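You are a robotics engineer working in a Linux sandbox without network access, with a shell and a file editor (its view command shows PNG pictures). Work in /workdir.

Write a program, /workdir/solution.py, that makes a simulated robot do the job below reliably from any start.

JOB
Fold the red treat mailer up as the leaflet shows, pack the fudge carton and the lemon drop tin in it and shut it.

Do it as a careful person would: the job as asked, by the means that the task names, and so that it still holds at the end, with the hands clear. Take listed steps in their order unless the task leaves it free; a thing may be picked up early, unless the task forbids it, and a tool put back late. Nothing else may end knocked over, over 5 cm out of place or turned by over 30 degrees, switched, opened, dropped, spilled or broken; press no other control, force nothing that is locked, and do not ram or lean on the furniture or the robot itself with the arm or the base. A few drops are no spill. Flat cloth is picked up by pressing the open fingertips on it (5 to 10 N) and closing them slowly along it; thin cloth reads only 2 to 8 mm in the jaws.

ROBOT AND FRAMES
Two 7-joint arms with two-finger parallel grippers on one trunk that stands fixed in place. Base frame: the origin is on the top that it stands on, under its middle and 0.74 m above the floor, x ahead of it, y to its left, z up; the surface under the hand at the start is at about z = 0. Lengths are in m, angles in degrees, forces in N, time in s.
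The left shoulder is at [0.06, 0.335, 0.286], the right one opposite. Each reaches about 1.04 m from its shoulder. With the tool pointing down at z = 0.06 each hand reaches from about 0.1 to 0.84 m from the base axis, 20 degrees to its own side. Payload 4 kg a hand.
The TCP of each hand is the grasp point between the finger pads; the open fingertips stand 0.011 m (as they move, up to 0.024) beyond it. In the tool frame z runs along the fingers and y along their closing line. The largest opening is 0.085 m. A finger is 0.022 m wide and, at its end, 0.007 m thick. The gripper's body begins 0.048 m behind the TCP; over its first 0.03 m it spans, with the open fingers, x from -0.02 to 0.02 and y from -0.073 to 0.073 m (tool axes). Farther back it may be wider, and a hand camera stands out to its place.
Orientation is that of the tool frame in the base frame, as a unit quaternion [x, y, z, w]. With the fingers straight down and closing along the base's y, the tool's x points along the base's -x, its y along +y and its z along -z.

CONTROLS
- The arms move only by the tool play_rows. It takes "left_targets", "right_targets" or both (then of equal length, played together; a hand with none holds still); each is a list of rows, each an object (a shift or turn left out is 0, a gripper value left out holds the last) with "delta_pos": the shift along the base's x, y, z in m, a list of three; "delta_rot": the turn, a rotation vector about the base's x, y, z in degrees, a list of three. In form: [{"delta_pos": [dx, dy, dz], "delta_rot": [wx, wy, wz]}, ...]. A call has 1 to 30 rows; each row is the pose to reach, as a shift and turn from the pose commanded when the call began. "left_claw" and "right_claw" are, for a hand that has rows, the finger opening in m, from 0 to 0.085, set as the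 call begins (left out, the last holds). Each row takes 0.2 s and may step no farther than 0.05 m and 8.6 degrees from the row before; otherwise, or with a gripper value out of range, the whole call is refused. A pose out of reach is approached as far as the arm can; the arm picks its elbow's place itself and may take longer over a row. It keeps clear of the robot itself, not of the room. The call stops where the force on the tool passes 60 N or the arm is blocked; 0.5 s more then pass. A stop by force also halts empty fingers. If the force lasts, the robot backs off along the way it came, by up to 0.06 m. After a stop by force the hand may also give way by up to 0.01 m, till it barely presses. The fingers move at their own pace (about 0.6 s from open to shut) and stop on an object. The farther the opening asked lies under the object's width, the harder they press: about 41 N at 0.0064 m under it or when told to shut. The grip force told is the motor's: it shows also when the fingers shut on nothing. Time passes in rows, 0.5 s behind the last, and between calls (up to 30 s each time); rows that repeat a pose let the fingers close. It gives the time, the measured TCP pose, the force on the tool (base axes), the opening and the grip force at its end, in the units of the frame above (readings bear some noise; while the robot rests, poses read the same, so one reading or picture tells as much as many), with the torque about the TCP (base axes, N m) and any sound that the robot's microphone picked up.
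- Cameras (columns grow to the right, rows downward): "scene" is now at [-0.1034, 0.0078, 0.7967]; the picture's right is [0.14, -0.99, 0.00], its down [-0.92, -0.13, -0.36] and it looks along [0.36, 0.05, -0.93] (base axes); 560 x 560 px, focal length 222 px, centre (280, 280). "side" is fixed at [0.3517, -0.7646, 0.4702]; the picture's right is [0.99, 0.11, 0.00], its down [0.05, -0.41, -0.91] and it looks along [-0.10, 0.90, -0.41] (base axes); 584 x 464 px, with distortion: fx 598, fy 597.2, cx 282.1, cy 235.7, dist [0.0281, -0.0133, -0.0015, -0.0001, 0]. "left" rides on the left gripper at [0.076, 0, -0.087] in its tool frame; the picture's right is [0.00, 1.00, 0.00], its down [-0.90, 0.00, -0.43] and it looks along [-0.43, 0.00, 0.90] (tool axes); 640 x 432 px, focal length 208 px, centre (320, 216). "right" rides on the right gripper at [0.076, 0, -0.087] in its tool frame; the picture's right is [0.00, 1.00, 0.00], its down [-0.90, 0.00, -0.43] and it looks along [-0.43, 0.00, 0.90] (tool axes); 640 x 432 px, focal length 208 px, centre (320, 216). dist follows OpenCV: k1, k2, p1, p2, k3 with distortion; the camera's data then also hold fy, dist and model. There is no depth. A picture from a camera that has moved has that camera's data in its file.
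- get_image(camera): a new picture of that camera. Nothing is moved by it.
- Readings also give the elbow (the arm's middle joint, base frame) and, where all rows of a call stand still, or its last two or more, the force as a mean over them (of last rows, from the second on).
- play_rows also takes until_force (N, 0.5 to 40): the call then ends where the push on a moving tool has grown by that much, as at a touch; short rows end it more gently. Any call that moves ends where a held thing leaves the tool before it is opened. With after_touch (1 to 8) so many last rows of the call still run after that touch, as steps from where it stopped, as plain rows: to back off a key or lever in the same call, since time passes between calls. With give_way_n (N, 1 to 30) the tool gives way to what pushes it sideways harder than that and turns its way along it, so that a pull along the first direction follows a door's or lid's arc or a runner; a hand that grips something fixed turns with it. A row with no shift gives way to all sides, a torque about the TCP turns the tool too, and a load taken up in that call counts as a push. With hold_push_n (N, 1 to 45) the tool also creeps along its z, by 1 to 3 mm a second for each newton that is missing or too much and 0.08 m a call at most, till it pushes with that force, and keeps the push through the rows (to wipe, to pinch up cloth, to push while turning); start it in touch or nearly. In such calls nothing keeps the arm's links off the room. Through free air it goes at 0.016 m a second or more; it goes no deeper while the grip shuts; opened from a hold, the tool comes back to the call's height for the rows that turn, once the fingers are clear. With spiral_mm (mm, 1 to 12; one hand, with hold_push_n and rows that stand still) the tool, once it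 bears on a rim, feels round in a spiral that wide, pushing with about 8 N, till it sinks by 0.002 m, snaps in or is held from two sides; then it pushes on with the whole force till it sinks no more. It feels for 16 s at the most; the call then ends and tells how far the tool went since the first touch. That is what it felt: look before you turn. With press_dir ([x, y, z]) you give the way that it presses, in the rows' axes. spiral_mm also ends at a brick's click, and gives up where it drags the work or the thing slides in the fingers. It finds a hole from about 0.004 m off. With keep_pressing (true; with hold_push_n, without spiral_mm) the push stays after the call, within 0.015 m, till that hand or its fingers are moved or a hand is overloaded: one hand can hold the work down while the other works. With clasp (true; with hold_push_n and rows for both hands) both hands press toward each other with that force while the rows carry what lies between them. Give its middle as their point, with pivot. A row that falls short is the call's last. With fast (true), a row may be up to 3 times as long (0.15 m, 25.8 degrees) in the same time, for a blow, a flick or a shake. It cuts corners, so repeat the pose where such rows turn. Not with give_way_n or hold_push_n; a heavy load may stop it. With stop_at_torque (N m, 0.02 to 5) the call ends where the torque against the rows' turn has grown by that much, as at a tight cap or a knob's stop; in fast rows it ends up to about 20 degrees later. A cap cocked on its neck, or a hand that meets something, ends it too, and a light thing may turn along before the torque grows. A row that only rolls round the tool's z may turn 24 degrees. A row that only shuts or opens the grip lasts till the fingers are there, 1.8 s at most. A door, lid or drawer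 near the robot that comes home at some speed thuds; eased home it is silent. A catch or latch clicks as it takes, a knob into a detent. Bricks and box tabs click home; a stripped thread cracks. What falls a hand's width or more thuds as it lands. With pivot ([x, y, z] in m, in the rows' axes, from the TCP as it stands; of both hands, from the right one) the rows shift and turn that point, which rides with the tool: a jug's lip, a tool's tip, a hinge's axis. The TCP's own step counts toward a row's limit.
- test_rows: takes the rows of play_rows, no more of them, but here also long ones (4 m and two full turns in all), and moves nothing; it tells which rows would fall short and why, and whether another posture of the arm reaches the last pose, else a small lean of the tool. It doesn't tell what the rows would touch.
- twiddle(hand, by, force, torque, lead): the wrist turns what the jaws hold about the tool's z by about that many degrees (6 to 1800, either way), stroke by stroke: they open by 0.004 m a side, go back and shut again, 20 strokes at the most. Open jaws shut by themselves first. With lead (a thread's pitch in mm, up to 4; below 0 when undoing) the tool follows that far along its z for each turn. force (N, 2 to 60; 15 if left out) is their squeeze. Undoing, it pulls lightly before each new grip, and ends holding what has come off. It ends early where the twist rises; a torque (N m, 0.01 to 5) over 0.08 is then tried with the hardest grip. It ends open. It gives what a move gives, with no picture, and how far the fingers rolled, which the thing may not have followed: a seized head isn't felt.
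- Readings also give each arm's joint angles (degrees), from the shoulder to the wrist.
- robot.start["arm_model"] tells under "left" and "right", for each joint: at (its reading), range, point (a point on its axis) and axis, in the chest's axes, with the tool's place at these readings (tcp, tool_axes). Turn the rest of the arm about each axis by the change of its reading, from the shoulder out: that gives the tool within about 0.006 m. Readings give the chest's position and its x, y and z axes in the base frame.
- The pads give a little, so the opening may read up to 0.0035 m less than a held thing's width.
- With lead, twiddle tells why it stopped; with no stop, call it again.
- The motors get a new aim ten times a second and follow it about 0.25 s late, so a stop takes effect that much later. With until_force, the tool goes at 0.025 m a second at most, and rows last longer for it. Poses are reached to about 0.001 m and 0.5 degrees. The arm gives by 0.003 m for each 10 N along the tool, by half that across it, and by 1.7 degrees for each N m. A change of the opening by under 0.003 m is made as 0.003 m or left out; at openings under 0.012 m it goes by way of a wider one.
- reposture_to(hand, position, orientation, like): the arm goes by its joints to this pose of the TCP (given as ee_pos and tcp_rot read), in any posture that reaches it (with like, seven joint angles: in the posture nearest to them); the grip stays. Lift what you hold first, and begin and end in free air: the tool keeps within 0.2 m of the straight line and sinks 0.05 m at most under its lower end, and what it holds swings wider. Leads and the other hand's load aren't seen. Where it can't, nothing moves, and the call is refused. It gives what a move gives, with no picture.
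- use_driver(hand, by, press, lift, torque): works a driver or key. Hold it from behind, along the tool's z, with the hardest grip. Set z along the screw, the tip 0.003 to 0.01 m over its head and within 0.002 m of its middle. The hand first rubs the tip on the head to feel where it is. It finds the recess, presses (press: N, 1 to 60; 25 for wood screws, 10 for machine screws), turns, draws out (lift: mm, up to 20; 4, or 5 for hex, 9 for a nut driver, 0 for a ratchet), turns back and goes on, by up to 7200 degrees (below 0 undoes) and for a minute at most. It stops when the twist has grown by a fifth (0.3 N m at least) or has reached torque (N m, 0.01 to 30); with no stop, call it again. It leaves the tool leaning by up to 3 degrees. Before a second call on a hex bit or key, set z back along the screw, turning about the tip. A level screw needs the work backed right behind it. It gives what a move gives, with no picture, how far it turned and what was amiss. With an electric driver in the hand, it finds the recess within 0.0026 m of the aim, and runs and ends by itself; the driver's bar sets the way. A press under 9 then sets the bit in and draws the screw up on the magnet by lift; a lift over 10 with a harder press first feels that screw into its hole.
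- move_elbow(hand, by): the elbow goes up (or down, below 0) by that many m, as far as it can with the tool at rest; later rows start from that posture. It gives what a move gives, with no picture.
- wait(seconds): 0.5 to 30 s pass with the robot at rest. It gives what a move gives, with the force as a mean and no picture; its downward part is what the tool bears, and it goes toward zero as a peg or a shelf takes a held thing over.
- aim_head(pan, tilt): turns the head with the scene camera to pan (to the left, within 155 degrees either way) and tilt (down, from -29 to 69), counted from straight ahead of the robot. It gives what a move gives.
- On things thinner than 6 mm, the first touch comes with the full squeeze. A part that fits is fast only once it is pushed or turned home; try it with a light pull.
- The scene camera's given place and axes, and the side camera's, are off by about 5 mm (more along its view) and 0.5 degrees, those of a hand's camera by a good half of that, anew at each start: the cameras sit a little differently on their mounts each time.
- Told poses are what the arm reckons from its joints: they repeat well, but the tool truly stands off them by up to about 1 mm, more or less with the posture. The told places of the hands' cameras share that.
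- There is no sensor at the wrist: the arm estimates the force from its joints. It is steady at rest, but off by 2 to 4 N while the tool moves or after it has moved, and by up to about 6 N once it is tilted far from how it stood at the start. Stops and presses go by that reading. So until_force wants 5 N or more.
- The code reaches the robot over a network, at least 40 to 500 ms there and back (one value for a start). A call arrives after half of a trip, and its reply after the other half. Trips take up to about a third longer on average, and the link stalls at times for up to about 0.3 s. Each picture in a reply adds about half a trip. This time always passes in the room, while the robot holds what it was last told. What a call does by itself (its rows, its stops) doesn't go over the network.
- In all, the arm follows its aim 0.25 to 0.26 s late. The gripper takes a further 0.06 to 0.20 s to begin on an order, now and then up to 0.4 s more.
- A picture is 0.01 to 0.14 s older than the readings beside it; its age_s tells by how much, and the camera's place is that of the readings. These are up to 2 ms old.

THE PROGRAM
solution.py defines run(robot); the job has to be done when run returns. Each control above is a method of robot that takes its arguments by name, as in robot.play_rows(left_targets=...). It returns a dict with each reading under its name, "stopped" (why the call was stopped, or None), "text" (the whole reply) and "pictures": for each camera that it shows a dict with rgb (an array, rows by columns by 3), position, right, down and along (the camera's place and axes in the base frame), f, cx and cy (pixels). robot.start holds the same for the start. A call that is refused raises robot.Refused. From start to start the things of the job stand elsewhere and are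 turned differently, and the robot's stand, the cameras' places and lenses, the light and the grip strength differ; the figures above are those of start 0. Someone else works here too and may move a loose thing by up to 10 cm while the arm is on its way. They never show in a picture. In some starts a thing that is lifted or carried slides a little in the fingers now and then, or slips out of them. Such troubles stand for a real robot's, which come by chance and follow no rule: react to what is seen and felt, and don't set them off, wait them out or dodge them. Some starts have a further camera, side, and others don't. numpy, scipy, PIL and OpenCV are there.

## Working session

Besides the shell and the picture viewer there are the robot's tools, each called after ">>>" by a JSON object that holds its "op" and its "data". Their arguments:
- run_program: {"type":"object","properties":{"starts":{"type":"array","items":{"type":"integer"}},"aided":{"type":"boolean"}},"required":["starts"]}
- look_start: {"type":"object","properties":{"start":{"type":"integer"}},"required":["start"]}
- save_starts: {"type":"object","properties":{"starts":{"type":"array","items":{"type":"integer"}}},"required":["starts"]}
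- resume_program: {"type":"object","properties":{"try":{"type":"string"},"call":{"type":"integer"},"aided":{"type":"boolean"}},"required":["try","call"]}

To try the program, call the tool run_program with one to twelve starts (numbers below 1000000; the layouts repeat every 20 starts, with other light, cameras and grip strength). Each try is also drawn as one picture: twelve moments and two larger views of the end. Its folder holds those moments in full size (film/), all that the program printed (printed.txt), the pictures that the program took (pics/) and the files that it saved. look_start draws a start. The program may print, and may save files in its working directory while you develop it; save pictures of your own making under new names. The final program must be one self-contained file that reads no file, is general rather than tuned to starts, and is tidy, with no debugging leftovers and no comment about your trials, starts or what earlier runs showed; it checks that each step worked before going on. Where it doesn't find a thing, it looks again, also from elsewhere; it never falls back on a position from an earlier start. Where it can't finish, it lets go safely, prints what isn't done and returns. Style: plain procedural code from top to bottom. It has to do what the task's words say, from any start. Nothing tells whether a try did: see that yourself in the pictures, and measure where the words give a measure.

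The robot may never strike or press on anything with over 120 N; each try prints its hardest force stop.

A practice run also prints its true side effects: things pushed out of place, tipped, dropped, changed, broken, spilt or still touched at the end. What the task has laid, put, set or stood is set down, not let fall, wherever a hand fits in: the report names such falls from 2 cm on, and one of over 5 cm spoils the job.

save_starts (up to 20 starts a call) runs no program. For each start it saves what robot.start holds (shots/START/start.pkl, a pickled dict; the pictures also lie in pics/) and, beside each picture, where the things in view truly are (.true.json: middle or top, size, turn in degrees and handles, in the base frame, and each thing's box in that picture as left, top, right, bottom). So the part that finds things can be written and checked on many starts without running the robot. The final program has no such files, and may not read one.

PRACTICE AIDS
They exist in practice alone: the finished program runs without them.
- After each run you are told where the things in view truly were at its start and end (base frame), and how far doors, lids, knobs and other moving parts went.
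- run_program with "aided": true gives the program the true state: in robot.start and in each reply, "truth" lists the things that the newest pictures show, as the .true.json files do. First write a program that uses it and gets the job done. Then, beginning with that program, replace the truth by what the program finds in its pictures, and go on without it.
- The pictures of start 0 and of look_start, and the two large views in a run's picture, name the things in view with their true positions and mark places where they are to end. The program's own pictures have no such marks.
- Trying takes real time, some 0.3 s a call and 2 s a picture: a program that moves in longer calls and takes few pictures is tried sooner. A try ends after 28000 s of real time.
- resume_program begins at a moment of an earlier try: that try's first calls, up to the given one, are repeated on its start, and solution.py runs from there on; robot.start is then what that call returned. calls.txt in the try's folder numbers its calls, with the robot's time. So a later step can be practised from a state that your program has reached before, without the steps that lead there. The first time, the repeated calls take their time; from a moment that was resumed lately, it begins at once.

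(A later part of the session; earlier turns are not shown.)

>>> {"op": "run_program", "data": {"starts": [1110,1131,1152,1174,1195,1216,1237,1259,1262,1288,1313,1325]}}

```text
start 1110: the program ran to its end; ended at 749 s after 439 calls; force stops 0; side effects: none; picture: runs/099_start1110/film.png
truly, at the start (base frame, m): red treat mailer middle [0.386, 0.141, 0.002], turned 106.0 degrees; fudge carton middle [0.384, -0.13, 0.009], turned -89.0 degrees; red treat mailer inside top [0.382, 0.14, 0.003], turned 106.0 degrees; lemon drop tin middle [0.132, -0.115, 0.009], turned -180.0 degrees; red treat mailer right front ear middle [0.431, 0.27, 0.002], turned to -0.0 degrees (shut 90.0, open 0.0); red treat mailer right outer wall middle [0.353, 0.258, 0.002], turned to -0.0 degrees (shut 90.0, open 0.0); red treat mailer right wall top middle [0.344, 0.29, 0.002], turned to -0.0 degrees (shut 90.0, open 0.0); red treat mailer right inner wall middle [0.335, 0.32, 0.002], turned to -0.0 degrees (shut 90.0, open 0.0); mailer leaflet middle [0.638, 0.146, 0.133], turned -84.0 degrees; red treat mailer front wall middle [0.463, 0.163, 0.002], turned to 0.0 degrees (shut 90.0, open 0.0); red treat mailer right back ear middle [0.279, 0.227, 0.002], turned to 0.0 degrees (shut 90.0, open 0.0); red treat mailer left inner wall middle [0.438, -0.038, 0.002], turned to -0.0 degrees (shut 90.0, open 0.0); red treat mailer back wall middle [0.309, 0.118, 0.002], turned to -0.0 degrees (shut 90.0, open 0.0); red treat mailer left wall top middle [0.429, -0.008, 0.002], turned to -0.0 degrees (shut 90.0, open 0.0); red treat mailer left front ear middle [0.493, 0.054, 0.002], turned to -0.0 degrees (shut 90.0, open 0.0); red treat mailer left outer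 wall middle [0.42, 0.023, 0.002], turned to -0.0 degrees (shut 90.0, open 0.0)
truly, at the end (base frame, m): red treat mailer middle [0.397, -0.014, 0.002], turned -180.0 degrees; fudge carton middle [0.426, -0.042, 0.012], turned 180.0 degrees; red treat mailer inside top [0.397, -0.018, 0.003], turned -180.0 degrees; lemon drop tin middle [0.348, -0.037, 0.012], turned 111.0 degrees; red treat mailer right wall top middle [0.307, -0.014, 0.06], turned to 90.9 degrees (shut 90.0, open 0.0); red treat mailer back wall middle [0.397, -0.065, 0.031], turned to 91.2 degrees (shut 90.0, open 0.0); red treat mailer lid middle [0.397, -0.014, 0.057], turned to 91.5 degrees (shut 90.0, open 0.0); red treat mailer right back ear middle [0.307, -0.042, 0.029], turned to 89.4 degrees (shut 90.0, open 0.0); red treat mailer right lid wing middle [0.315, -0.015, 0.036], turned to 88.9 degrees (shut 90.0, open 0.0); red treat mailer front wall middle [0.397, 0.038, 0.03], turned to 89.3 degrees (shut 90.0, open 0.0); red treat mailer tuck flap middle [0.397, 0.035, 0.029], turned to 88.0 degrees (shut 90.0, open 0.0); red treat mailer right inner wall middle [0.311, -0.014, 0.031], turned to 88.4 degrees (shut 90.0, open 0.0); red treat mailer right outer wall middle [0.303, -0.014, 0.031], turned to 89.5 degrees (shut 90.0, open 0.0); red treat mailer right front ear middle [0.307, 0.015, 0.029], turned to 89.4 degrees (shut 90.0, open 0.0); red treat mailer left wall top middle [0.487, -0.013, 0.06], turned to 90.6 degrees (shut 90.0, open 0.0); red treat mailer left back ear middle [0.487, -0.042, 0.029], turned to 89.4 degrees (shut 90.0, open 0.0)
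truly, parts that move: red treat mailer right front ear turns from 90 (shut) to 0 (open) degrees: -0 at the start, -27.9 to 160.2 on the way, 89.4 at the end; red treat mailer right outer wall turns from 90 (shut) to 0 (open) degrees: -0 at the start, -0.5 to 90.4 on the way, 89.5 at the end; red treat mailer right wall top turns from 90 (shut) to 0 (open) degrees: -0 at the start, -1 to 99 on the way, 90.9 at the end; red treat mailer right inner wall turns from 90 (shut) to 0 (open) degrees: -0 at the start, -0 to 99.1 on the way, 88.4 at the end; red treat mailer front wall turns from 90 (shut) to 0 (open) degrees: 0 at the start, 0 to 146.8 on the way, 89.3 at the end; red treat mailer right back ear turns from 90 (shut) to 0 (open) degrees: 0 at the start, -8.6 to 145.8 on the way, 89.4 at the end; red treat mailer left inner wall turns from 90 (shut) to 0 (open) degrees: -0 at the start, -0 to 110.5 on the way, 88.7 at the end; red treat mailer back wall turns from 90 (shut) to 0 (open) degrees: -0 at the start, -0 to 140.3 on the way, 91.2 at the end
The mailer is folded, packed and shut.

start 1131: the program ran to its end; ended at 621 s after 408 calls; force stops 0; side effects: none; picture: runs/099_start1131/film.png
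truly, at the start (base frame, m): red treat mailer middle [0.297, 0.151, 0.002], turned -168.0 degrees; fudge carton middle [0.238, -0.227, 0.009], turned -161.0 degrees; red treat mailer inside top [0.298, 0.147, 0.003], turned -168.0 degrees; lemon drop tin middle [0.352, -0.206, 0.009], turned 160.0 degrees; red treat mailer tuck flap middle [0.344, -0.079, 0.002], turned to -0.0 degrees (shut 90.0, open 0.0); red treat mailer left outer wall middle [0.417, 0.176, 0.002], turned to -0.0 degrees (shut 90.0, open 0.0); red treat mailer left wall top middle [0.449, 0.182, 0.002], turned to -0.0 degrees (shut 90.0, open 0.0); red treat mailer left inner wall middle [0.48, 0.189, 0.002], turned to -0.0 degrees (shut 90.0, open 0.0); red treat mailer left back ear middle [0.423, 0.096, 0.002], turned to 0.0 degrees (shut 90.0, open 0.0); red treat mailer left lid wing middle [0.43, 0.015, 0.002], turned to 0.0 degrees (shut 90.0, open 0.0); red treat mailer left front ear middle [0.391, 0.251, 0.002], turned to -0.0 degrees (shut 90.0, open 0.0); red treat mailer lid middle [0.329, -0.005, 0.002], turned to -0.0 degrees (shut 90.0, open 0.0); mailer leaflet middle [0.67, -0.01, 0.133], turned -84.0 degrees; red treat mailer back wall middle [0.313, 0.072, 0.002], turned to -0.0 degrees (shut 90.0, open 0.0); red treat mailer front wall middle [0.281, 0.23, 0.002], turned to 0.0 degrees (shut 90.0, open 0.0); red treat mailer right lid wing middle [0.228, -0.026, 0.002], turned to 0.0 degrees (shut 90.0, open 0.0)
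truly, at the end (base frame, m): red treat mailer middle [0.394, -0.013, 0.002], turned 180.0 degrees; fudge carton middle [0.422, -0.026, 0.012], turned -180.0 degrees; red treat mailer inside top [0.394, -0.017, 0.003], turned 180.0 degrees; lemon drop tin middle [0.343, -0.014, 0.012], turned 136.0 degrees; red treat mailer right wall top middle [0.303, -0.013, 0.059], turned to 92.0 degrees (shut 90.0, open 0.0); red treat mailer back wall middle [0.394, -0.064, 0.031], turned to 91.2 degrees (shut 90.0, open 0.0); red treat mailer lid middle [0.394, -0.014, 0.057], turned to 91.5 degrees (shut 90.0, open 0.0); red treat mailer right back ear middle [0.303, -0.042, 0.029], turned to 89.5 degrees (shut 90.0, open 0.0); red treat mailer right lid wing middle [0.312, -0.015, 0.036], turned to 91.8 degrees (shut 90.0, open 0.0); red treat mailer front wall middle [0.394, 0.038, 0.03], turned to 89.3 degrees (shut 90.0, open 0.0); red treat mailer tuck flap middle [0.394, 0.035, 0.029], turned to 88.0 degrees (shut 90.0, open 0.0); red treat mailer right inner wall middle [0.307, -0.013, 0.031], turned to 87.3 degrees (shut 90.0, open 0.0); red treat mailer right front ear middle [0.303, 0.016, 0.029], turned to 89.4 degrees (shut 90.0, open 0.0); red treat mailer right outer wall middle [0.3, -0.013, 0.031], turned to 89.5 degrees (shut 90.0, open 0.0); red treat mailer left wall top middle [0.484, -0.013, 0.059], turned to 92.9 degrees (shut 90.0, open 0.0); red treat mailer left back ear middle [0.484, -0.042, 0.029], turned to 89.5 degrees (shut 90.0, open 0.0)
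truly, parts that move: red treat mailer tuck flap turns from 90 (shut) to 0 (open) degrees: -0 at the start, -2.9 to 116.6 on the way, 88 at the end; red treat mailer left outer wall turns from 90 (shut) to 0 (open) degrees: -0 at the start, -0 to 90.5 on the way, 89.5 at the end; red treat mailer left wall top turns from 90 (shut) to 0 (open) degrees: -0 at the start, -0 to 98.9 on the way, 92.9 at the end; red treat mailer left inner wall turns from 90 (shut) to 0 (open) degrees: -0 at the start, -0 to 109.5 on the way, 86.4 at the end; red treat mailer left back ear turns from 90 (shut) to 0 (open) degrees: 0 at the start, -11.5 to 147.8 on the way, 89.5 at the end; red treat mailer left lid wing turns from 90 (shut) to 0 (open) degrees: 0 at the start, 0 to 157 on the way, 88.9 at the end; red treat mailer left front ear turns from 90 (shut) to 0 (open) degrees: -0 at the start, -26.5 to 160.2 on the way, 89.4 at the end; red treat mailer lid turns from 90 (shut) to 0 (open) degrees: -0 at the start, -18.6 to 91.5 on the way, 91.5 at the end
The mailer is folded, packed and shut.

start 1152: the program ran to its end; ended at 703 s after 388 calls; force stops 0; side effects: none; picture: runs/099_start1152/film.png
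truly, at the start (base frame, m): red treat mailer middle [0.291, 0.125, 0.002], turned -27.0 degrees; fudge carton middle [0.349, -0.066, 0.009], turned 177.0 degrees; red treat mailer inside top [0.293, 0.129, 0.003], turned -27.0 degrees; lemon drop tin middle [0.251, -0.192, 0.009], turned -142.0 degrees; red treat mailer right front ear middle [0.356, 0.004, 0.002], turned to -0.0 degrees (shut 90.0, open 0.0); red treat mailer right inner wall middle [0.457, 0.041, 0.002], turned to -0.0 degrees (shut 90.0, open 0.0); red treat mailer right wall top middle [0.429, 0.055, 0.002], turned to -0.0 degrees (shut 90.0, open 0.0); red treat mailer right lid wing middle [0.455, 0.221, 0.002], turned to 0.0 degrees (shut 90.0, open 0.0); red treat mailer right outer wall middle [0.4, 0.07, 0.002], turned to -0.0 degrees (shut 90.0, open 0.0); red treat mailer right back ear middle [0.427, 0.145, 0.002], turned to 0.0 degrees (shut 90.0, open 0.0); red treat mailer lid middle [0.363, 0.267, 0.002], turned to -0.0 degrees (shut 90.0, open 0.0); red treat mailer back wall middle [0.327, 0.197, 0.002], turned to -0.0 degrees (shut 90.0, open 0.0); red treat mailer tuck flap middle [0.396, 0.335, 0.002], turned to -0.0 degrees (shut 90.0, open 0.0); mailer leaflet middle [0.662, 0.154, 0.133], turned -94.0 degrees; red treat mailer left lid wing middle [0.271, 0.314, 0.002], turned to 0.0 degrees (shut 90.0, open 0.0); red treat mailer front wall middle [0.255, 0.053, 0.002], turned to 0.0 degrees (shut 90.0, open 0.0)
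truly, at the end (base frame, m): red treat mailer middle [0.395, -0.015, 0.002], turned -179.0 degrees; fudge carton middle [0.424, -0.03, 0.012], turned -180.0 degrees; red treat mailer inside top [0.395, -0.019, 0.003], turned -179.0 degrees; lemon drop tin middle [0.345, -0.019, 0.012], turned -176.0 degrees; red treat mailer right wall top middle [0.305, -0.016, 0.059], turned to 91.8 degrees (shut 90.0, open 0.0); red treat mailer back wall middle [0.396, -0.066, 0.031], turned to 91.2 degrees (shut 90.0, open 0.0); red treat mailer lid middle [0.395, -0.015, 0.057], turned to 91.5 degrees (shut 90.0, open 0.0); red treat mailer right back ear middle [0.305, -0.045, 0.029], turned to 89.4 degrees (shut 90.0, open 0.0); red treat mailer right lid wing middle [0.313, -0.017, 0.036], turned to 90.9 degrees (shut 90.0, open 0.0); red treat mailer front wall middle [0.394, 0.037, 0.03], turned to 89.3 degrees (shut 90.0, open 0.0); red treat mailer tuck flap middle [0.394, 0.034, 0.029], turned to 88.1 degrees (shut 90.0, open 0.0); red treat mailer right inner wall middle [0.309, -0.016, 0.031], turned to 87.5 degrees (shut 90.0, open 0.0); red treat mailer right outer wall middle [0.302, -0.016, 0.031], turned to 89.5 degrees (shut 90.0, open 0.0); red treat mailer right front ear middle [0.305, 0.013, 0.029], turned to 89.4 degrees (shut 90.0, open 0.0); red treat mailer left wall top middle [0.485, -0.014, 0.059], turned to 92.4 degrees (shut 90.0, open 0.0); red treat mailer left back ear middle [0.486, -0.042, 0.029], turned to 89.5 degrees (shut 90.0, open 0.0)
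truly, parts that move: red treat mailer right front ear turns from 90 (shut) to 0 (open) degrees: -0 at the start, -27.9 to 161.4 on the way, 89.4 at the end; red treat mailer right inner wall turns from 90 (shut) to 0 (open) degrees: -0 at the start, -0 to 101.8 on the way, 87.5 at the end; red treat mailer right wall top turns from 90 (shut) to 0 (open) degrees: -0 at the start, -1 to 98.4 on the way, 91.8 at the end; red treat mailer right lid wing turns from 90 (shut) to 0 (open) degrees: 0 at the start, -0.8 to 160.6 on the way, 90.9 at the end; red treat mailer right outer wall turns from 90 (shut) to 0 (open) degrees: -0 at the start, -0.1 to 90.5 on the way, 89.5 at the end; red treat mailer right back ear turns from 90 (shut) to 0 (open) degrees: 0 at the start, -6.1 to 145.5 on the way, 89.4 at the end; red treat mailer lid turns from 90 (shut) to 0 (open) degrees: -0 at the start, -16.5 to 91.5 on the way, 91.5 at the end; red treat mailer back wall turns from 90 (shut) to 0 (open) degrees: -0 at the start, -0 to 138.7 on the way, 91.2 at the end
The mailer is folded, packed and shut.

start 1174: the program ran to its end; ended at 720 s after 377 calls; force stops 0; side effects: none; picture: runs/099_start1174/film.png
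truly, at the start (base frame, m): red treat mailer middle [0.362, -0.13, 0.002], turned 122.0 degrees; fudge carton middle [0.378, -0.386, 0.009], turned -95.0 degrees; red treat mailer inside top [0.359, -0.132, 0.003], turned 122.0 degrees; lemon drop tin middle [0.223, -0.417, 0.009], turned 44.0 degrees; red treat mailer right front ear middle [0.369, 0.007, 0.002], turned to -0.0 degrees (shut 90.0, open 0.0); red treat mailer right outer wall middle [0.297, -0.027, 0.002], turned to -0.0 degrees (shut 90.0, open 0.0); red treat mailer front wall middle [0.43, -0.087, 0.002], turned to 0.0 degrees (shut 90.0, open 0.0); red treat mailer right wall top middle [0.279, 0.001, 0.002], turned to -0.0 degrees (shut 90.0, open 0.0); red treat mailer right inner wall middle [0.262, 0.027, 0.002], turned to -0.0 degrees (shut 90.0, open 0.0); red treat mailer right back ear middle [0.235, -0.077, 0.002], turned to 0.0 degrees (shut 90.0, open 0.0); red treat mailer back wall middle [0.294, -0.173, 0.002], turned to -0.0 degrees (shut 90.0, open 0.0); red treat mailer left front ear middle [0.489, -0.183, 0.002], turned to -0.0 degrees (shut 90.0, open 0.0); mailer leaflet middle [0.639, -0.118, 0.133], turned -92.0 degrees; red treat mailer left outer wall middle [0.428, -0.234, 0.002], turned to -0.0 degrees (shut 90.0, open 0.0); red treat mailer right lid wing middle [0.172, -0.128, 0.002], turned to 0.0 degrees (shut 90.0, open 0.0); red treat mailer lid middle [0.227, -0.215, 0.002], turned to -0.0 degrees (shut 90.0, open 0.0)
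truly, at the end (base frame, m): red treat mailer middle [0.396, -0.014, 0.002], turned -179.0 degrees; fudge carton middle [0.425, -0.028, 0.012], turned 179.0 degrees; red treat mailer inside top [0.396, -0.018, 0.003], turned -179.0 degrees; lemon drop tin middle [0.346, -0.01, 0.012], turned 72.0 degrees; red treat mailer right wall top middle [0.306, -0.015, 0.06], turned to 91.0 degrees (shut 90.0, open 0.0); red treat mailer back wall middle [0.397, -0.065, 0.031], turned to 91.2 degrees (shut 90.0, open 0.0); red treat mailer lid middle [0.396, -0.014, 0.057], turned to 91.5 degrees (shut 90.0, open 0.0); red treat mailer right back ear middle [0.307, -0.044, 0.029], turned to 89.4 degrees (shut 90.0, open 0.0); red treat mailer right lid wing middle [0.315, -0.016, 0.036], turned to 90.9 degrees (shut 90.0, open 0.0); red treat mailer front wall middle [0.396, 0.038, 0.03], turned to 89.2 degrees (shut 90.0, open 0.0); red treat mailer tuck flap middle [0.396, 0.035, 0.029], turned to 88.1 degrees (shut 90.0, open 0.0); red treat mailer right inner wall middle [0.31, -0.015, 0.031], turned to 88.3 degrees (shut 90.0, open 0.0); red treat mailer right outer wall middle [0.303, -0.015, 0.031], turned to 89.5 degrees (shut 90.0, open 0.0); red treat mailer right front ear middle [0.306, 0.014, 0.029], turned to 89.4 degrees (shut 90.0, open 0.0); red treat mailer left wall top middle [0.487, -0.012, 0.059], turned to 91.9 degrees (shut 90.0, open 0.0); red treat mailer left back ear middle [0.487, -0.041, 0.029], turned to 89.4 degrees (shut 90.0, open 0.0)
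truly, parts that move: red treat mailer right front ear turns from 90 (shut) to 0 (open) degrees: -0 at the start, -27.9 to 161.8 on the way, 89.4 at the end; red treat mailer right outer wall turns from 90 (shut) to 0 (open) degrees: -0 at the start, -0.2 to 90.5 on the way, 89.5 at the end; red treat mailer front wall turns from 90 (shut) to 0 (open) degrees: 0 at the start, 0 to 146.7 on the way, 89.2 at the end; red treat mailer right wall top turns from 90 (shut) to 0 (open) degrees: -0 at the start, -1 to 98.7 on the way, 91 at the end; red treat mailer right inner wall turns from 90 (shut) to 0 (open) degrees: -0 at the start, -0 to 109.7 on the way, 88.3 at the end; red treat mailer right back ear turns from 90 (shut) to 0 (open) degrees: 0 at the start, -7.2 to 144.7 on the way, 89.4 at the end; red treat mailer back wall turns from 90 (shut) to 0 (open) degrees: -0 at the start, -0 to 139.6 on the way, 91.2 at the end; red treat mailer left front ear turns from 90 (shut) to 0 (open) degrees: -0 at the start, -27.9 to 161.6 on the way, 89.4 at the end
The mailer is folded, packed and shut.

start 1195: the program ran to its end; ended at 673 s after 399 calls; force stops 0; side effects: none; picture: runs/099_start1195/film.png
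truly, at the start (base frame, m): red treat mailer middle [0.331, 0.129, 0.002], turned -166.0 degrees; fudge carton middle [0.215, -0.122, 0.009], turned 36.0 degrees; red treat mailer inside top [0.332, 0.125, 0.003], turned -166.0 degrees; lemon drop tin middle [0.554, -0.109, 0.009], turned -11.0 degrees; red treat mailer left outer wall middle [0.45, 0.158, 0.002], turned to -0.0 degrees (shut 90.0, open 0.0); red treat mailer left front ear middle [0.421, 0.232, 0.002], turned to -0.0 degrees (shut 90.0, open 0.0); red treat mailer left wall top middle [0.482, 0.166, 0.002], turned to -0.0 degrees (shut 90.0, open 0.0); red treat mailer left inner wall middle [0.512, 0.173, 0.002], turned to -0.0 degrees (shut 90.0, open 0.0); red treat mailer left back ear middle [0.459, 0.079, 0.002], turned to 0.0 degrees (shut 90.0, open 0.0); red treat mailer front wall middle [0.312, 0.207, 0.002], turned to 0.0 degrees (shut 90.0, open 0.0); red treat mailer tuck flap middle [0.387, -0.099, 0.002], turned to -0.0 degrees (shut 90.0, open 0.0); red treat mailer back wall middle [0.351, 0.05, 0.002], turned to -0.0 degrees (shut 90.0, open 0.0); mailer leaflet middle [0.699, 0.176, 0.133], turned -90.0 degrees; red treat mailer lid middle [0.369, -0.026, 0.002], turned to -0.0 degrees (shut 90.0, open 0.0); red treat mailer left lid wing middle [0.47, -0.002, 0.002], turned to 0.0 degrees (shut 90.0, open 0.0); red treat mailer right lid wing middle [0.269, -0.051, 0.002], turned to 0.0 degrees (shut 90.0, open 0.0)
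truly, at the end (base frame, m): red treat mailer middle [0.394, -0.015, 0.002], turned -179.0 degrees; fudge carton middle [0.422, -0.028, 0.012], turned 0.0 degrees; red treat mailer inside top [0.395, -0.019, 0.003], turned -179.0 degrees; lemon drop tin middle [0.345, -0.015, 0.012], turned -34.0 degrees; red treat mailer right wall top middle [0.304, -0.016, 0.06], turned to 91.0 degrees (shut 90.0, open 0.0); red treat mailer back wall middle [0.395, -0.066, 0.031], turned to 91.2 degrees (shut 90.0, open 0.0); red treat mailer lid middle [0.394, -0.015, 0.057], turned to 91.5 degrees (shut 90.0, open 0.0); red treat mailer right back ear middle [0.305, -0.045, 0.029], turned to 89.4 degrees (shut 90.0, open 0.0); red treat mailer right lid wing middle [0.313, -0.017, 0.036], turned to 91.2 degrees (shut 90.0, open 0.0); red treat mailer front wall middle [0.394, 0.037, 0.03], turned to 89.3 degrees (shut 90.0, open 0.0); red treat mailer tuck flap middle [0.394, 0.034, 0.029], turned to 88.1 degrees (shut 90.0, open 0.0); red treat mailer right inner wall middle [0.308, -0.016, 0.031], turned to 88.3 degrees (shut 90.0, open 0.0); red treat mailer right outer wall middle [0.301, -0.016, 0.031], turned to 89.5 degrees (shut 90.0, open 0.0); red treat mailer left wall top middle [0.485, -0.013, 0.059], turned to 92.3 degrees (shut 90.0, open 0.0); red treat mailer left back ear middle [0.485, -0.042, 0.029], turned to 89.5 degrees (shut 90.0, open 0.0); red treat mailer left lid wing middle [0.477, -0.015, 0.036], turned to 88.9 degrees (shut 90.0, open 0.0)
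truly, parts that move: red treat mailer left outer wall turns from 90 (shut) to 0 (open) degrees: -0 at the start, -0 to 90.5 on the way, 89.5 at the end; red treat mailer left front ear turns from 90 (shut) to 0 (open) degrees: -0 at the start, -27.9 to 161.5 on the way, 89.4 at the end; red treat mailer left wall top turns from 90 (shut) to 0 (open) degrees: -0 at the start, -0 to 99 on the way, 92.3 at the end; red treat mailer left inner wall turns from 90 (shut) to 0 (open) degrees: -0 at the start, -0 to 109.5 on the way, 87 at the end; red treat mailer left back ear turns from 90 (shut) to 0 (open) degrees: 0 at the start, -7.2 to 146.1 on the way, 89.5 at the end; red treat mailer front wall turns from 90 (shut) to 0 (open) degrees: 0 at the start, 0 to 146.7 on the way, 89.3 at the end; red treat mailer tuck flap turns from 90 (shut) to 0 (open) degrees: -0 at the start, -0.5 to 116.7 on the way, 88.1 at the end; red treat mailer back wall turns from 90 (shut) to 0 (open) degrees: -0 at the start, -0 to 139.6 on the way, 91.2 at the end
The mailer is folded, packed and shut.

start 1216: the program ran to its end; ended at 604 s after 384 calls; force stops 0; side effects: none; picture: runs/099_start1216/film.png
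truly, at the start (base frame, m): red treat mailer middle [0.237, -0.101, 0.002], turned -118.0 degrees; fudge carton middle [0.433, -0.335, 0.009], turned 150.0 degrees; red treat mailer inside top [0.241, -0.103, 0.003], turned -118.0 degrees; lemon drop tin middle [0.207, -0.329, 0.009], turned 12.0 degrees; red treat mailer left back ear middle [0.36, -0.04, 0.002], turned to 0.0 degrees (shut 90.0, open 0.0); red treat mailer left wall top middle [0.311, 0.035, 0.002], turned to -0.0 degrees (shut 90.0, open 0.0); red treat mailer left outer wall middle [0.296, 0.007, 0.002], turned to -0.0 degrees (shut 90.0, open 0.0); red treat mailer left lid wing middle [0.427, -0.086, 0.002], turned to 0.0 degrees (shut 90.0, open 0.0); red treat mailer left inner wall middle [0.326, 0.063, 0.002], turned to -0.0 degrees (shut 90.0, open 0.0); red treat mailer back wall middle [0.308, -0.139, 0.002], turned to -0.0 degrees (shut 90.0, open 0.0); red treat mailer left front ear middle [0.221, 0.036, 0.002], turned to -0.0 degrees (shut 90.0, open 0.0); red treat mailer lid middle [0.378, -0.177, 0.002], turned to -0.0 degrees (shut 90.0, open 0.0); mailer leaflet middle [0.627, -0.094, 0.133], turned -93.0 degrees; red treat mailer tuck flap middle [0.444, -0.212, 0.002], turned to -0.0 degrees (shut 90.0, open 0.0); red treat mailer front wall middle [0.167, -0.063, 0.002], turned to 0.0 degrees (shut 90.0, open 0.0); red treat mailer right back ear middle [0.254, -0.237, 0.002], turned to 0.0 degrees (shut 90.0, open 0.0)
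truly, at the end (base frame, m): red treat mailer middle [0.395, -0.016, 0.002], turned -180.0 degrees; fudge carton middle [0.421, -0.029, 0.012], turned 178.0 degrees; red treat mailer inside top [0.395, -0.02, 0.003], turned -180.0 degrees; lemon drop tin middle [0.345, -0.011, 0.012], turned 10.0 degrees; red treat mailer right wall top middle [0.305, -0.016, 0.06], turned to 90.9 degrees (shut 90.0, open 0.0); red treat mailer back wall middle [0.395, -0.067, 0.031], turned to 91.2 degrees (shut 90.0, open 0.0); red treat mailer lid middle [0.395, -0.016, 0.057], turned to 91.5 degrees (shut 90.0, open 0.0); red treat mailer right back ear middle [0.305, -0.045, 0.029], turned to 89.4 degrees (shut 90.0, open 0.0); red treat mailer right lid wing middle [0.312, -0.017, 0.036], turned to 88.9 degrees (shut 90.0, open 0.0); red treat mailer front wall middle [0.395, 0.036, 0.03], turned to 89.3 degrees (shut 90.0, open 0.0); red treat mailer tuck flap middle [0.395, 0.033, 0.029], turned to 88.0 degrees (shut 90.0, open 0.0); red treat mailer right inner wall middle [0.308, -0.016, 0.031], turned to 88.4 degrees (shut 90.0, open 0.0); red treat mailer right outer wall middle [0.301, -0.016, 0.031], turned to 89.5 degrees (shut 90.0, open 0.0); red treat mailer right front ear middle [0.305, 0.013, 0.029], turned to 89.4 degrees (shut 90.0, open 0.0); red treat mailer left wall top middle [0.485, -0.016, 0.059], turned to 92.0 degrees (shut 90.0, open 0.0); red treat mailer left back ear middle [0.485, -0.044, 0.029], turned to 89.5 degrees (shut 90.0, open 0.0)
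truly, parts that move: red treat mailer left back ear turns from 90 (shut) to 0 (open) degrees: 0 at the start, -9.1 to 147.1 on the way, 89.5 at the end; red treat mailer left wall top turns from 90 (shut) to 0 (open) degrees: -0 at the start, -0 to 98.7 on the way, 92 at the end; red treat mailer left outer wall turns from 90 (shut) to 0 (open) degrees: -0 at the start, -0 to 90.5 on the way, 89.5 at the end; red treat mailer left lid wing turns from 90 (shut) to 0 (open) degrees: 0 at the start, 0 to 157.1 on the way, 88.9 at the end; red treat mailer left inner wall turns from 90 (shut) to 0 (open) degrees: -0 at the start, -0 to 109.6 on the way, 87.3 at the end; red treat mailer back wall turns from 90 (shut) to 0 (open) degrees: -0 at the start, -0 to 140.5 on the way, 91.2 at the end; red treat mailer left front ear turns from 90 (shut) to 0 (open) degrees: -0 at the start, -27.9 to 159.3 on the way, 89.4 at the end; red treat mailer lid turns from 90 (shut) to 0 (open) degrees: -0 at the start, -19.2 to 91.5 on the way, 91.5 at the end
The mailer is folded, packed and shut.

start 1237: the program ran to its end; ended at 611 s after 389 calls; force stops 0; side effects: none; picture: runs/099_start1237/film.png
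truly, at the start (base frame, m): red treat mailer middle [0.271, 0.098, 0.002], turned -82.0 degrees; fudge carton middle [0.256, -0.17, 0.009], turned -50.0 degrees; red treat mailer inside top [0.275, 0.098, 0.003], turned -82.0 degrees; lemon drop tin middle [0.398, -0.135, 0.009], turned 88.0 degrees; red treat mailer left lid wing middle [0.414, 0.222, 0.002], turned to 0.0 degrees (shut 90.0, open 0.0); red treat mailer lid middle [0.428, 0.12, 0.002], turned to -0.0 degrees (shut 90.0, open 0.0); red treat mailer left back ear middle [0.333, 0.22, 0.002], turned to 0.0 degrees (shut 90.0, open 0.0); red treat mailer back wall middle [0.35, 0.109, 0.002], turned to -0.0 degrees (shut 90.0, open 0.0); red treat mailer tuck flap middle [0.503, 0.131, 0.002], turned to -0.0 degrees (shut 90.0, open 0.0); red treat mailer left outer wall middle [0.253, 0.219, 0.002], turned to -0.0 degrees (shut 90.0, open 0.0); red treat mailer left wall top middle [0.249, 0.251, 0.002], turned to -0.0 degrees (shut 90.0, open 0.0); red treat mailer right lid wing middle [0.443, 0.018, 0.002], turned to 0.0 degrees (shut 90.0, open 0.0); red treat mailer left inner wall middle [0.244, 0.282, 0.002], turned to -0.0 degrees (shut 90.0, open 0.0); mailer leaflet middle [0.692, 0.151, 0.133], turned -88.0 degrees; red treat mailer right back ear middle [0.365, -0.002, 0.002], turned to 0.0 degrees (shut 90.0, open 0.0); red treat mailer left front ear middle [0.177, 0.198, 0.002], turned to -0.0 degrees (shut 90.0, open 0.0)
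truly, at the end (base frame, m): red treat mailer middle [0.394, -0.014, 0.002], turned -180.0 degrees; fudge carton middle [0.424, -0.03, 0.012], turned 0.0 degrees; red treat mailer inside top [0.394, -0.018, 0.003], turned -180.0 degrees; lemon drop tin middle [0.343, -0.014, 0.012], turned 60.0 degrees; red treat mailer right wall top middle [0.304, -0.014, 0.06], turned to 89.9 degrees (shut 90.0, open 0.0); red treat mailer back wall middle [0.394, -0.064, 0.031], turned to 91.2 degrees (shut 90.0, open 0.0); red treat mailer lid middle [0.394, -0.014, 0.057], turned to 91.5 degrees (shut 90.0, open 0.0); red treat mailer right back ear middle [0.304, -0.042, 0.029], turned to 89.4 degrees (shut 90.0, open 0.0); red treat mailer right lid wing middle [0.313, -0.015, 0.036], turned to 91.1 degrees (shut 90.0, open 0.0); red treat mailer front wall middle [0.394, 0.038, 0.03], turned to 89.3 degrees (shut 90.0, open 0.0); red treat mailer tuck flap middle [0.394, 0.035, 0.029], turned to 88.1 degrees (shut 90.0, open 0.0); red treat mailer right inner wall middle [0.308, -0.014, 0.031], turned to 89.3 degrees (shut 90.0, open 0.0); red treat mailer right outer wall middle [0.301, -0.014, 0.031], turned to 89.5 degrees (shut 90.0, open 0.0); red treat mailer right front ear middle [0.304, 0.015, 0.029], turned to 89.4 degrees (shut 90.0, open 0.0); red treat mailer left wall top middle [0.484, -0.013, 0.06], turned to 90.2 degrees (shut 90.0, open 0.0); red treat mailer left back ear middle [0.484, -0.042, 0.029], turned to 89.4 degrees (shut 90.0, open 0.0)
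truly, parts that move: red treat mailer left lid wing turns from 90 (shut) to 0 (open) degrees: 0 at the start, -0.1 to 156 on the way, 88.9 at the end; red treat mailer lid turns from 90 (shut) to 0 (open) degrees: -0 at the start, -17.5 to 91.5 on the way, 91.5 at the end; red treat mailer left back ear turns from 90 (shut) to 0 (open) degrees: 0 at the start, -10.6 to 145.8 on the way, 89.4 at the end; red treat mailer back wall turns from 90 (shut) to 0 (open) degrees: -0 at the start, -0 to 141.2 on the way, 91.2 at the end; red treat mailer tuck flap turns from 90 (shut) to 0 (open) degrees: -0 at the start, -1.7 to 119.2 on the way, 88.1 at the end; red treat mailer left outer wall turns from 90 (shut) to 0 (open) degrees: -0 at the start, -0 to 90.6 on the way, 89.5 at the end; red treat mailer left wall top turns from 90 (shut) to 0 (open) degrees: -0 at the start, -0 to 99 on the way, 90.2 at the end; red treat mailer right lid wing turns from 90 (shut) to 0 (open) degrees: 0 at the start, -0.6 to 161.4 on the way, 91.1 at the end
The mailer is folded, packed and shut.

start 1259: the program ran to its end; ended at 659 s after 393 calls; force stops 0; side effects: none; picture: runs/099_start1259/film.png
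truly, at the start (base frame, m): red treat mailer middle [0.181, 0.139, 0.002], turned -87.0 degrees; fudge carton middle [0.377, -0.255, 0.009], turned -32.0 degrees; red treat mailer inside top [0.185, 0.139, 0.003], turned -87.0 degrees; lemon drop tin middle [0.5, 0.014, 0.009], turned -55.0 degrees; mailer leaflet middle [0.684, 0.238, 0.133], turned -93.0 degrees; red treat mailer left lid wing middle [0.334, 0.251, 0.002], turned to 0.0 degrees (shut 90.0, open 0.0); red treat mailer tuck flap middle [0.415, 0.153, 0.002], turned to -0.0 degrees (shut 90.0, open 0.0); red treat mailer lid middle [0.34, 0.148, 0.002], turned to -0.0 degrees (shut 90.0, open 0.0); red treat mailer left back ear middle [0.253, 0.256, 0.002], turned to 0.0 degrees (shut 90.0, open 0.0); red treat mailer back wall middle [0.261, 0.144, 0.002], turned to -0.0 degrees (shut 90.0, open 0.0); red treat mailer right lid wing middle [0.346, 0.045, 0.002], turned to 0.0 degrees (shut 90.0, open 0.0); red treat mailer left outer wall middle [0.174, 0.261, 0.002], turned to -0.0 degrees (shut 90.0, open 0.0); red treat mailer right back ear middle [0.266, 0.031, 0.002], turned to 0.0 degrees (shut 90.0, open 0.0); red treat mailer left wall top middle [0.172, 0.294, 0.002], turned to -0.0 degrees (shut 90.0, open 0.0); red treat mailer left inner wall middle [0.17, 0.325, 0.002], turned to -0.0 degrees (shut 90.0, open 0.0); red treat mailer right inner wall middle [0.192, -0.047, 0.002], turned to -0.0 degrees (shut 90.0, open 0.0)
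truly, at the end (base frame, m): red treat mailer middle [0.396, -0.013, 0.002], turned 180.0 degrees; fudge carton middle [0.424, -0.028, 0.012], turned -1.0 degrees; red treat mailer inside top [0.396, -0.017, 0.003], turned 180.0 degrees; lemon drop tin middle [0.345, -0.014, 0.012], turned -94.0 degrees; red treat mailer right wall top middle [0.305, -0.012, 0.059], turned to 91.8 degrees (shut 90.0, open 0.0); red treat mailer back wall middle [0.395, -0.064, 0.031], turned to 91.2 degrees (shut 90.0, open 0.0); red treat mailer lid middle [0.396, -0.013, 0.057], turned to 91.5 degrees (shut 90.0, open 0.0); red treat mailer right back ear middle [0.305, -0.041, 0.029], turned to 89.4 degrees (shut 90.0, open 0.0); red treat mailer front wall middle [0.396, 0.039, 0.03], turned to 89.3 degrees (shut 90.0, open 0.0); red treat mailer right lid wing middle [0.314, -0.013, 0.036], turned to 91.3 degrees (shut 90.0, open 0.0); red treat mailer tuck flap middle [0.396, 0.036, 0.029], turned to 88.1 degrees (shut 90.0, open 0.0); red treat mailer right front ear middle [0.306, 0.017, 0.029], turned to 89.4 degrees (shut 90.0, open 0.0); red treat mailer right inner wall middle [0.309, -0.012, 0.031], turned to 87.5 degrees (shut 90.0, open 0.0); red treat mailer right outer wall middle [0.302, -0.012, 0.031], turned to 89.5 degrees (shut 90.0, open 0.0); red treat mailer left wall top middle [0.486, -0.013, 0.059], turned to 92.5 degrees (shut 90.0, open 0.0); red treat mailer left back ear middle [0.486, -0.041, 0.029], turned to 89.5 degrees (shut 90.0, open 0.0)
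truly, parts that move: red treat mailer left lid wing turns from 90 (shut) to 0 (open) degrees: 0 at the start, 0 to 160.5 on the way, 90.7 at the end; red treat mailer tuck flap turns from 90 (shut) to 0 (open) degrees: -0 at the start, -2.1 to 117 on the way, 88.1 at the end; red treat mailer lid turns from 90 (shut) to 0 (open) degrees: -0 at the start, -18.2 to 91.5 on the way, 91.5 at the end; red treat mailer left back ear turns from 90 (shut) to 0 (open) degrees: 0 at the start, -8.5 to 147.1 on the way, 89.5 at the end; red treat mailer back wall turns from 90 (shut) to 0 (open) degrees: -0 at the start, -0 to 140.2 on the way, 91.2 at the end; red treat mailer right lid wing turns from 90 (shut) to 0 (open) degrees: 0 at the start, -0.4 to 161.5 on the way, 91.3 at the end; red treat mailer left outer wall turns from 90 (shut) to 0 (open) degrees: -0 at the start, -0 to 90.5 on the way, 89.5 at the end; red treat mailer right back ear turns from 90 (shut) to 0 (open) degrees: 0 at the start, -8.5 to 145.1 on the way, 89.4 at the end
The mailer is folded, packed and shut.

start 1262: the program ran to its end; ended at 616 s after 395 calls; force stops 0; side effects: none; picture: runs/099_start1262/film.png
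truly, at the start (base frame, m): red treat mailer middle [0.272, -0.136, 0.002], turned 63.0 degrees; fudge carton middle [0.098, 0.208, 0.009], turned 16.0 degrees; red treat mailer inside top [0.269, -0.134, 0.003], turned 63.0 degrees; lemon drop tin middle [0.201, 0.141, 0.009], turned -149.0 degrees; red treat mailer front wall middle [0.344, -0.173, 0.002], turned to 0.0 degrees (shut 90.0, open 0.0); red treat mailer right front ear middle [0.394, -0.073, 0.002], turned to -0.0 degrees (shut 90.0, open 0.0); red treat mailer left front ear middle [0.291, -0.272, 0.002], turned to -0.0 degrees (shut 90.0, open 0.0); red treat mailer right inner wall middle [0.358, 0.029, 0.002], turned to -0.0 degrees (shut 90.0, open 0.0); red treat mailer right wall top middle [0.344, 0.001, 0.002], turned to -0.0 degrees (shut 90.0, open 0.0); red treat mailer right outer wall middle [0.329, -0.027, 0.002], turned to -0.0 degrees (shut 90.0, open 0.0); red treat mailer left outer wall middle [0.216, -0.245, 0.002], turned to -0.0 degrees (shut 90.0, open 0.0); red treat mailer left wall top middle [0.201, -0.273, 0.002], turned to -0.0 degrees (shut 90.0, open 0.0); red treat mailer back wall middle [0.201, -0.099, 0.002], turned to -0.0 degrees (shut 90.0, open 0.0); red treat mailer right back ear middle [0.254, 0.0, 0.002], turned to 0.0 degrees (shut 90.0, open 0.0); red treat mailer left inner wall middle [0.186, -0.301, 0.002], turned to -0.0 degrees (shut 90.0, open 0.0); red treat mailer left back ear middle [0.15, -0.199, 0.002], turned to 0.0 degrees (shut 90.0, open 0.0)
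truly, at the end (base frame, m): red treat mailer middle [0.396, 0.013, 0.002], turned -1.0 degrees; fudge carton middle [0.425, 0.027, 0.012], turned -1.0 degrees; red treat mailer inside top [0.396, 0.017, 0.003], turned -1.0 degrees; lemon drop tin middle [0.347, 0.011, 0.012], turned -98.0 degrees; red treat mailer left wall top middle [0.306, 0.014, 0.06], turned to 90.8 degrees (shut 90.0, open 0.0); red treat mailer back wall middle [0.397, 0.063, 0.031], turned to 91.2 degrees (shut 90.0, open 0.0); red treat mailer lid middle [0.396, 0.013, 0.057], turned to 91.5 degrees (shut 90.0, open 0.0); red treat mailer left back ear middle [0.307, 0.042, 0.029], turned to 89.4 degrees (shut 90.0, open 0.0); red treat mailer left lid wing middle [0.315, 0.015, 0.036], turned to 90.3 degrees (shut 90.0, open 0.0); red treat mailer front wall middle [0.396, -0.039, 0.03], turned to 89.2 degrees (shut 90.0, open 0.0); red treat mailer tuck flap middle [0.396, -0.036, 0.029], turned to 88.1 degrees (shut 90.0, open 0.0); red treat mailer left inner wall middle [0.31, 0.014, 0.031], turned to 88.4 degrees (shut 90.0, open 0.0); red treat mailer left outer wall middle [0.303, 0.014, 0.031], turned to 89.5 degrees (shut 90.0, open 0.0); red treat mailer left front ear middle [0.306, -0.015, 0.029], turned to 89.4 degrees (shut 90.0, open 0.0); red treat mailer right wall top middle [0.487, 0.011, 0.06], turned to 90.6 degrees (shut 90.0, open 0.0); red treat mailer right back ear middle [0.487, 0.04, 0.029], turned to 89.4 degrees (shut 90.0, open 0.0)
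truly, parts that move: red treat mailer front wall turns from 90 (shut) to 0 (open) degrees: 0 at the start, 0 to 146.8 on the way, 89.2 at the end; red treat mailer right front ear turns from 90 (shut) to 0 (open) degrees: -0 at the start, -27.9 to 161.3 on the way, 89.4 at the end; red treat mailer left front ear turns from 90 (shut) to 0 (open) degrees: -0 at the start, -27.9 to 158.8 on the way, 89.4 at the end; red treat mailer right inner wall turns from 90 (shut) to 0 (open) degrees: -0 at the start, -0 to 111.5 on the way, 88.6 at the end; red treat mailer right wall top turns from 90 (shut) to 0 (open) degrees: -0 at the start, -1 to 98.7 on the way, 90.6 at the end; red treat mailer right outer wall turns from 90 (shut) to 0 (open) degrees: -0 at the start, -0.3 to 90.5 on the way, 89.5 at the end; red treat mailer left outer wall turns from 90 (shut) to 0 (open) degrees: -0 at the start, -0 to 90.4 on the way, 89.5 at the end; red treat mailer left wall top turns from 90 (shut) to 0 (open) degrees: -0 at the start, -0 to 99.1 on the way, 90.8 at the end
The mailer is folded, packed and shut.

start 1288: the program ran to its end; ended at 675 s after 406 calls; force stops 0; side effects: none; picture: runs/099_start1288/film.png
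truly, at the start (base frame, m): red treat mailer middle [0.256, 0.175, 0.002], turned -113.0 degrees; fudge carton middle [0.435, -0.175, 0.009], turned 79.0 degrees; red treat mailer inside top [0.26, 0.174, 0.003], turned -113.0 degrees; lemon drop tin middle [0.137, -0.165, 0.009], turned -24.0 degrees; red treat mailer left lid wing middle [0.443, 0.207, 0.002], turned to 0.0 degrees (shut 90.0, open 0.0); red treat mailer left back ear middle [0.373, 0.248, 0.002], turned to 0.0 degrees (shut 90.0, open 0.0); red treat mailer left inner wall middle [0.329, 0.347, 0.002], turned to -0.0 degrees (shut 90.0, open 0.0); red treat mailer left wall top middle [0.317, 0.318, 0.002], turned to -0.0 degrees (shut 90.0, open 0.0); red treat mailer left outer wall middle [0.304, 0.288, 0.002], turned to -0.0 degrees (shut 90.0, open 0.0); red treat mailer right lid wing middle [0.362, 0.018, 0.002], turned to 0.0 degrees (shut 90.0, open 0.0); red treat mailer lid middle [0.403, 0.113, 0.002], turned to -0.0 degrees (shut 90.0, open 0.0); mailer leaflet middle [0.674, 0.091, 0.133], turned -93.0 degrees; red treat mailer back wall middle [0.33, 0.144, 0.002], turned to -0.0 degrees (shut 90.0, open 0.0); red treat mailer tuck flap middle [0.472, 0.083, 0.002], turned to -0.0 degrees (shut 90.0, open 0.0); red treat mailer right back ear middle [0.285, 0.041, 0.002], turned to 0.0 degrees (shut 90.0, open 0.0); red treat mailer left front ear middle [0.227, 0.31, 0.002], turned to -0.0 degrees (shut 90.0, open 0.0)
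truly, at the end (base frame, m): red treat mailer middle [0.395, -0.016, 0.002], turned -178.0 degrees; fudge carton middle [0.423, -0.022, 0.012], turned 1.0 degrees; red treat mailer inside top [0.395, -0.02, 0.003], turned -178.0 degrees; lemon drop tin middle [0.343, -0.008, 0.012], turned -102.0 degrees; red treat mailer right wall top middle [0.304, -0.019, 0.06], turned to 90.8 degrees (shut 90.0, open 0.0); red treat mailer lid middle [0.395, -0.016, 0.057], turned to 91.5 degrees (shut 90.0, open 0.0); red treat mailer back wall middle [0.396, -0.067, 0.031], turned to 91.2 degrees (shut 90.0, open 0.0); red treat mailer right back ear middle [0.305, -0.047, 0.029], turned to 89.4 degrees (shut 90.0, open 0.0); red treat mailer right lid wing middle [0.312, -0.019, 0.036], turned to 89.7 degrees (shut 90.0, open 0.0); red treat mailer right inner wall middle [0.308, -0.018, 0.031], turned to 88.4 degrees (shut 90.0, open 0.0); red treat mailer front wall middle [0.393, 0.036, 0.03], turned to 89.3 degrees (shut 90.0, open 0.0); red treat mailer right outer wall middle [0.301, -0.019, 0.031], turned to 89.5 degrees (shut 90.0, open 0.0); red treat mailer tuck flap middle [0.393, 0.033, 0.029], turned to 88.0 degrees (shut 90.0, open 0.0); red treat mailer right front ear middle [0.304, 0.011, 0.029], turned to 89.4 degrees (shut 90.0, open 0.0); red treat mailer left wall top middle [0.485, -0.013, 0.059], turned to 91.7 degrees (shut 90.0, open 0.0); red treat mailer left back ear middle [0.485, -0.042, 0.029], turned to 89.4 degrees (shut 90.0, open 0.0)
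truly, parts that move: red treat mailer left lid wing turns from 90 (shut) to 0 (open) degrees: 0 at the start, 0 to 152.1 on the way, 88.9 at the end; red treat mailer left back ear turns from 90 (shut) to 0 (open) degrees: 0 at the start, -10.6 to 145.5 on the way, 89.4 at the end; red treat mailer left inner wall turns from 90 (shut) to 0 (open) degrees: -0 at the start, -0 to 99.8 on the way, 87.6 at the end; red treat mailer left wall top turns from 90 (shut) to 0 (open) degrees: -0 at the start, -0 to 98.6 on the way, 91.7 at the end; red treat mailer left outer wall turns from 90 (shut) to 0 (open) degrees: -0 at the start, -0 to 90.5 on the way, 89.5 at the end; red treat mailer right lid wing turns from 90 (shut) to 0 (open) degrees: 0 at the start, -0.7 to 158.5 on the way, 89.7 at the end; red treat mailer lid turns from 90 (shut) to 0 (open) degrees: -0 at the start, -20.8 to 91.5 on the way, 91.5 at the end; red treat mailer back wall turns from 90 (shut) to 0 (open) degrees: -0 at the start, -0 to 141.2 on the way, 91.2 at the end
The mailer is folded, packed and shut.

start 1313: the program ran to its end; ended at 703 s after 377 calls; force stops 0; side effects: none; picture: runs/099_start1313/film.png
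truly, at the start (base frame, m): red treat mailer middle [0.36, -0.087, 0.002], turned -29.0 degrees; fudge carton middle [0.44, -0.376, 0.009], turned -93.0 degrees; red treat mailer inside top [0.362, -0.084, 0.003], turned -29.0 degrees; lemon drop tin middle [0.256, -0.338, 0.009], turned -63.0 degrees; red treat mailer back wall middle [0.399, -0.017, 0.002], turned to -0.0 degrees (shut 90.0, open 0.0); red treat mailer left back ear middle [0.3, 0.037, 0.002], turned to 0.0 degrees (shut 90.0, open 0.0); red treat mailer front wall middle [0.321, -0.157, 0.002], turned to 0.0 degrees (shut 90.0, open 0.0); red treat mailer left outer wall middle [0.253, -0.027, 0.002], turned to -0.0 degrees (shut 90.0, open 0.0); red treat mailer lid middle [0.438, 0.052, 0.002], turned to -0.0 degrees (shut 90.0, open 0.0); red treat mailer right back ear middle [0.497, -0.073, 0.002], turned to 0.0 degrees (shut 90.0, open 0.0); red treat mailer right outer wall middle [0.467, -0.147, 0.002], turned to -0.0 degrees (shut 90.0, open 0.0); red treat mailer left wall top middle [0.225, -0.011, 0.002], turned to -0.0 degrees (shut 90.0, open 0.0); red treat mailer left front ear middle [0.223, -0.101, 0.002], turned to -0.0 degrees (shut 90.0, open 0.0); red treat mailer left lid wing middle [0.348, 0.103, 0.002], turned to 0.0 degrees (shut 90.0, open 0.0); red treat mailer right wall top middle [0.495, -0.163, 0.002], turned to -0.0 degrees (shut 90.0, open 0.0); red treat mailer right front ear middle [0.419, -0.211, 0.002], turned to -0.0 degrees (shut 90.0, open 0.0)
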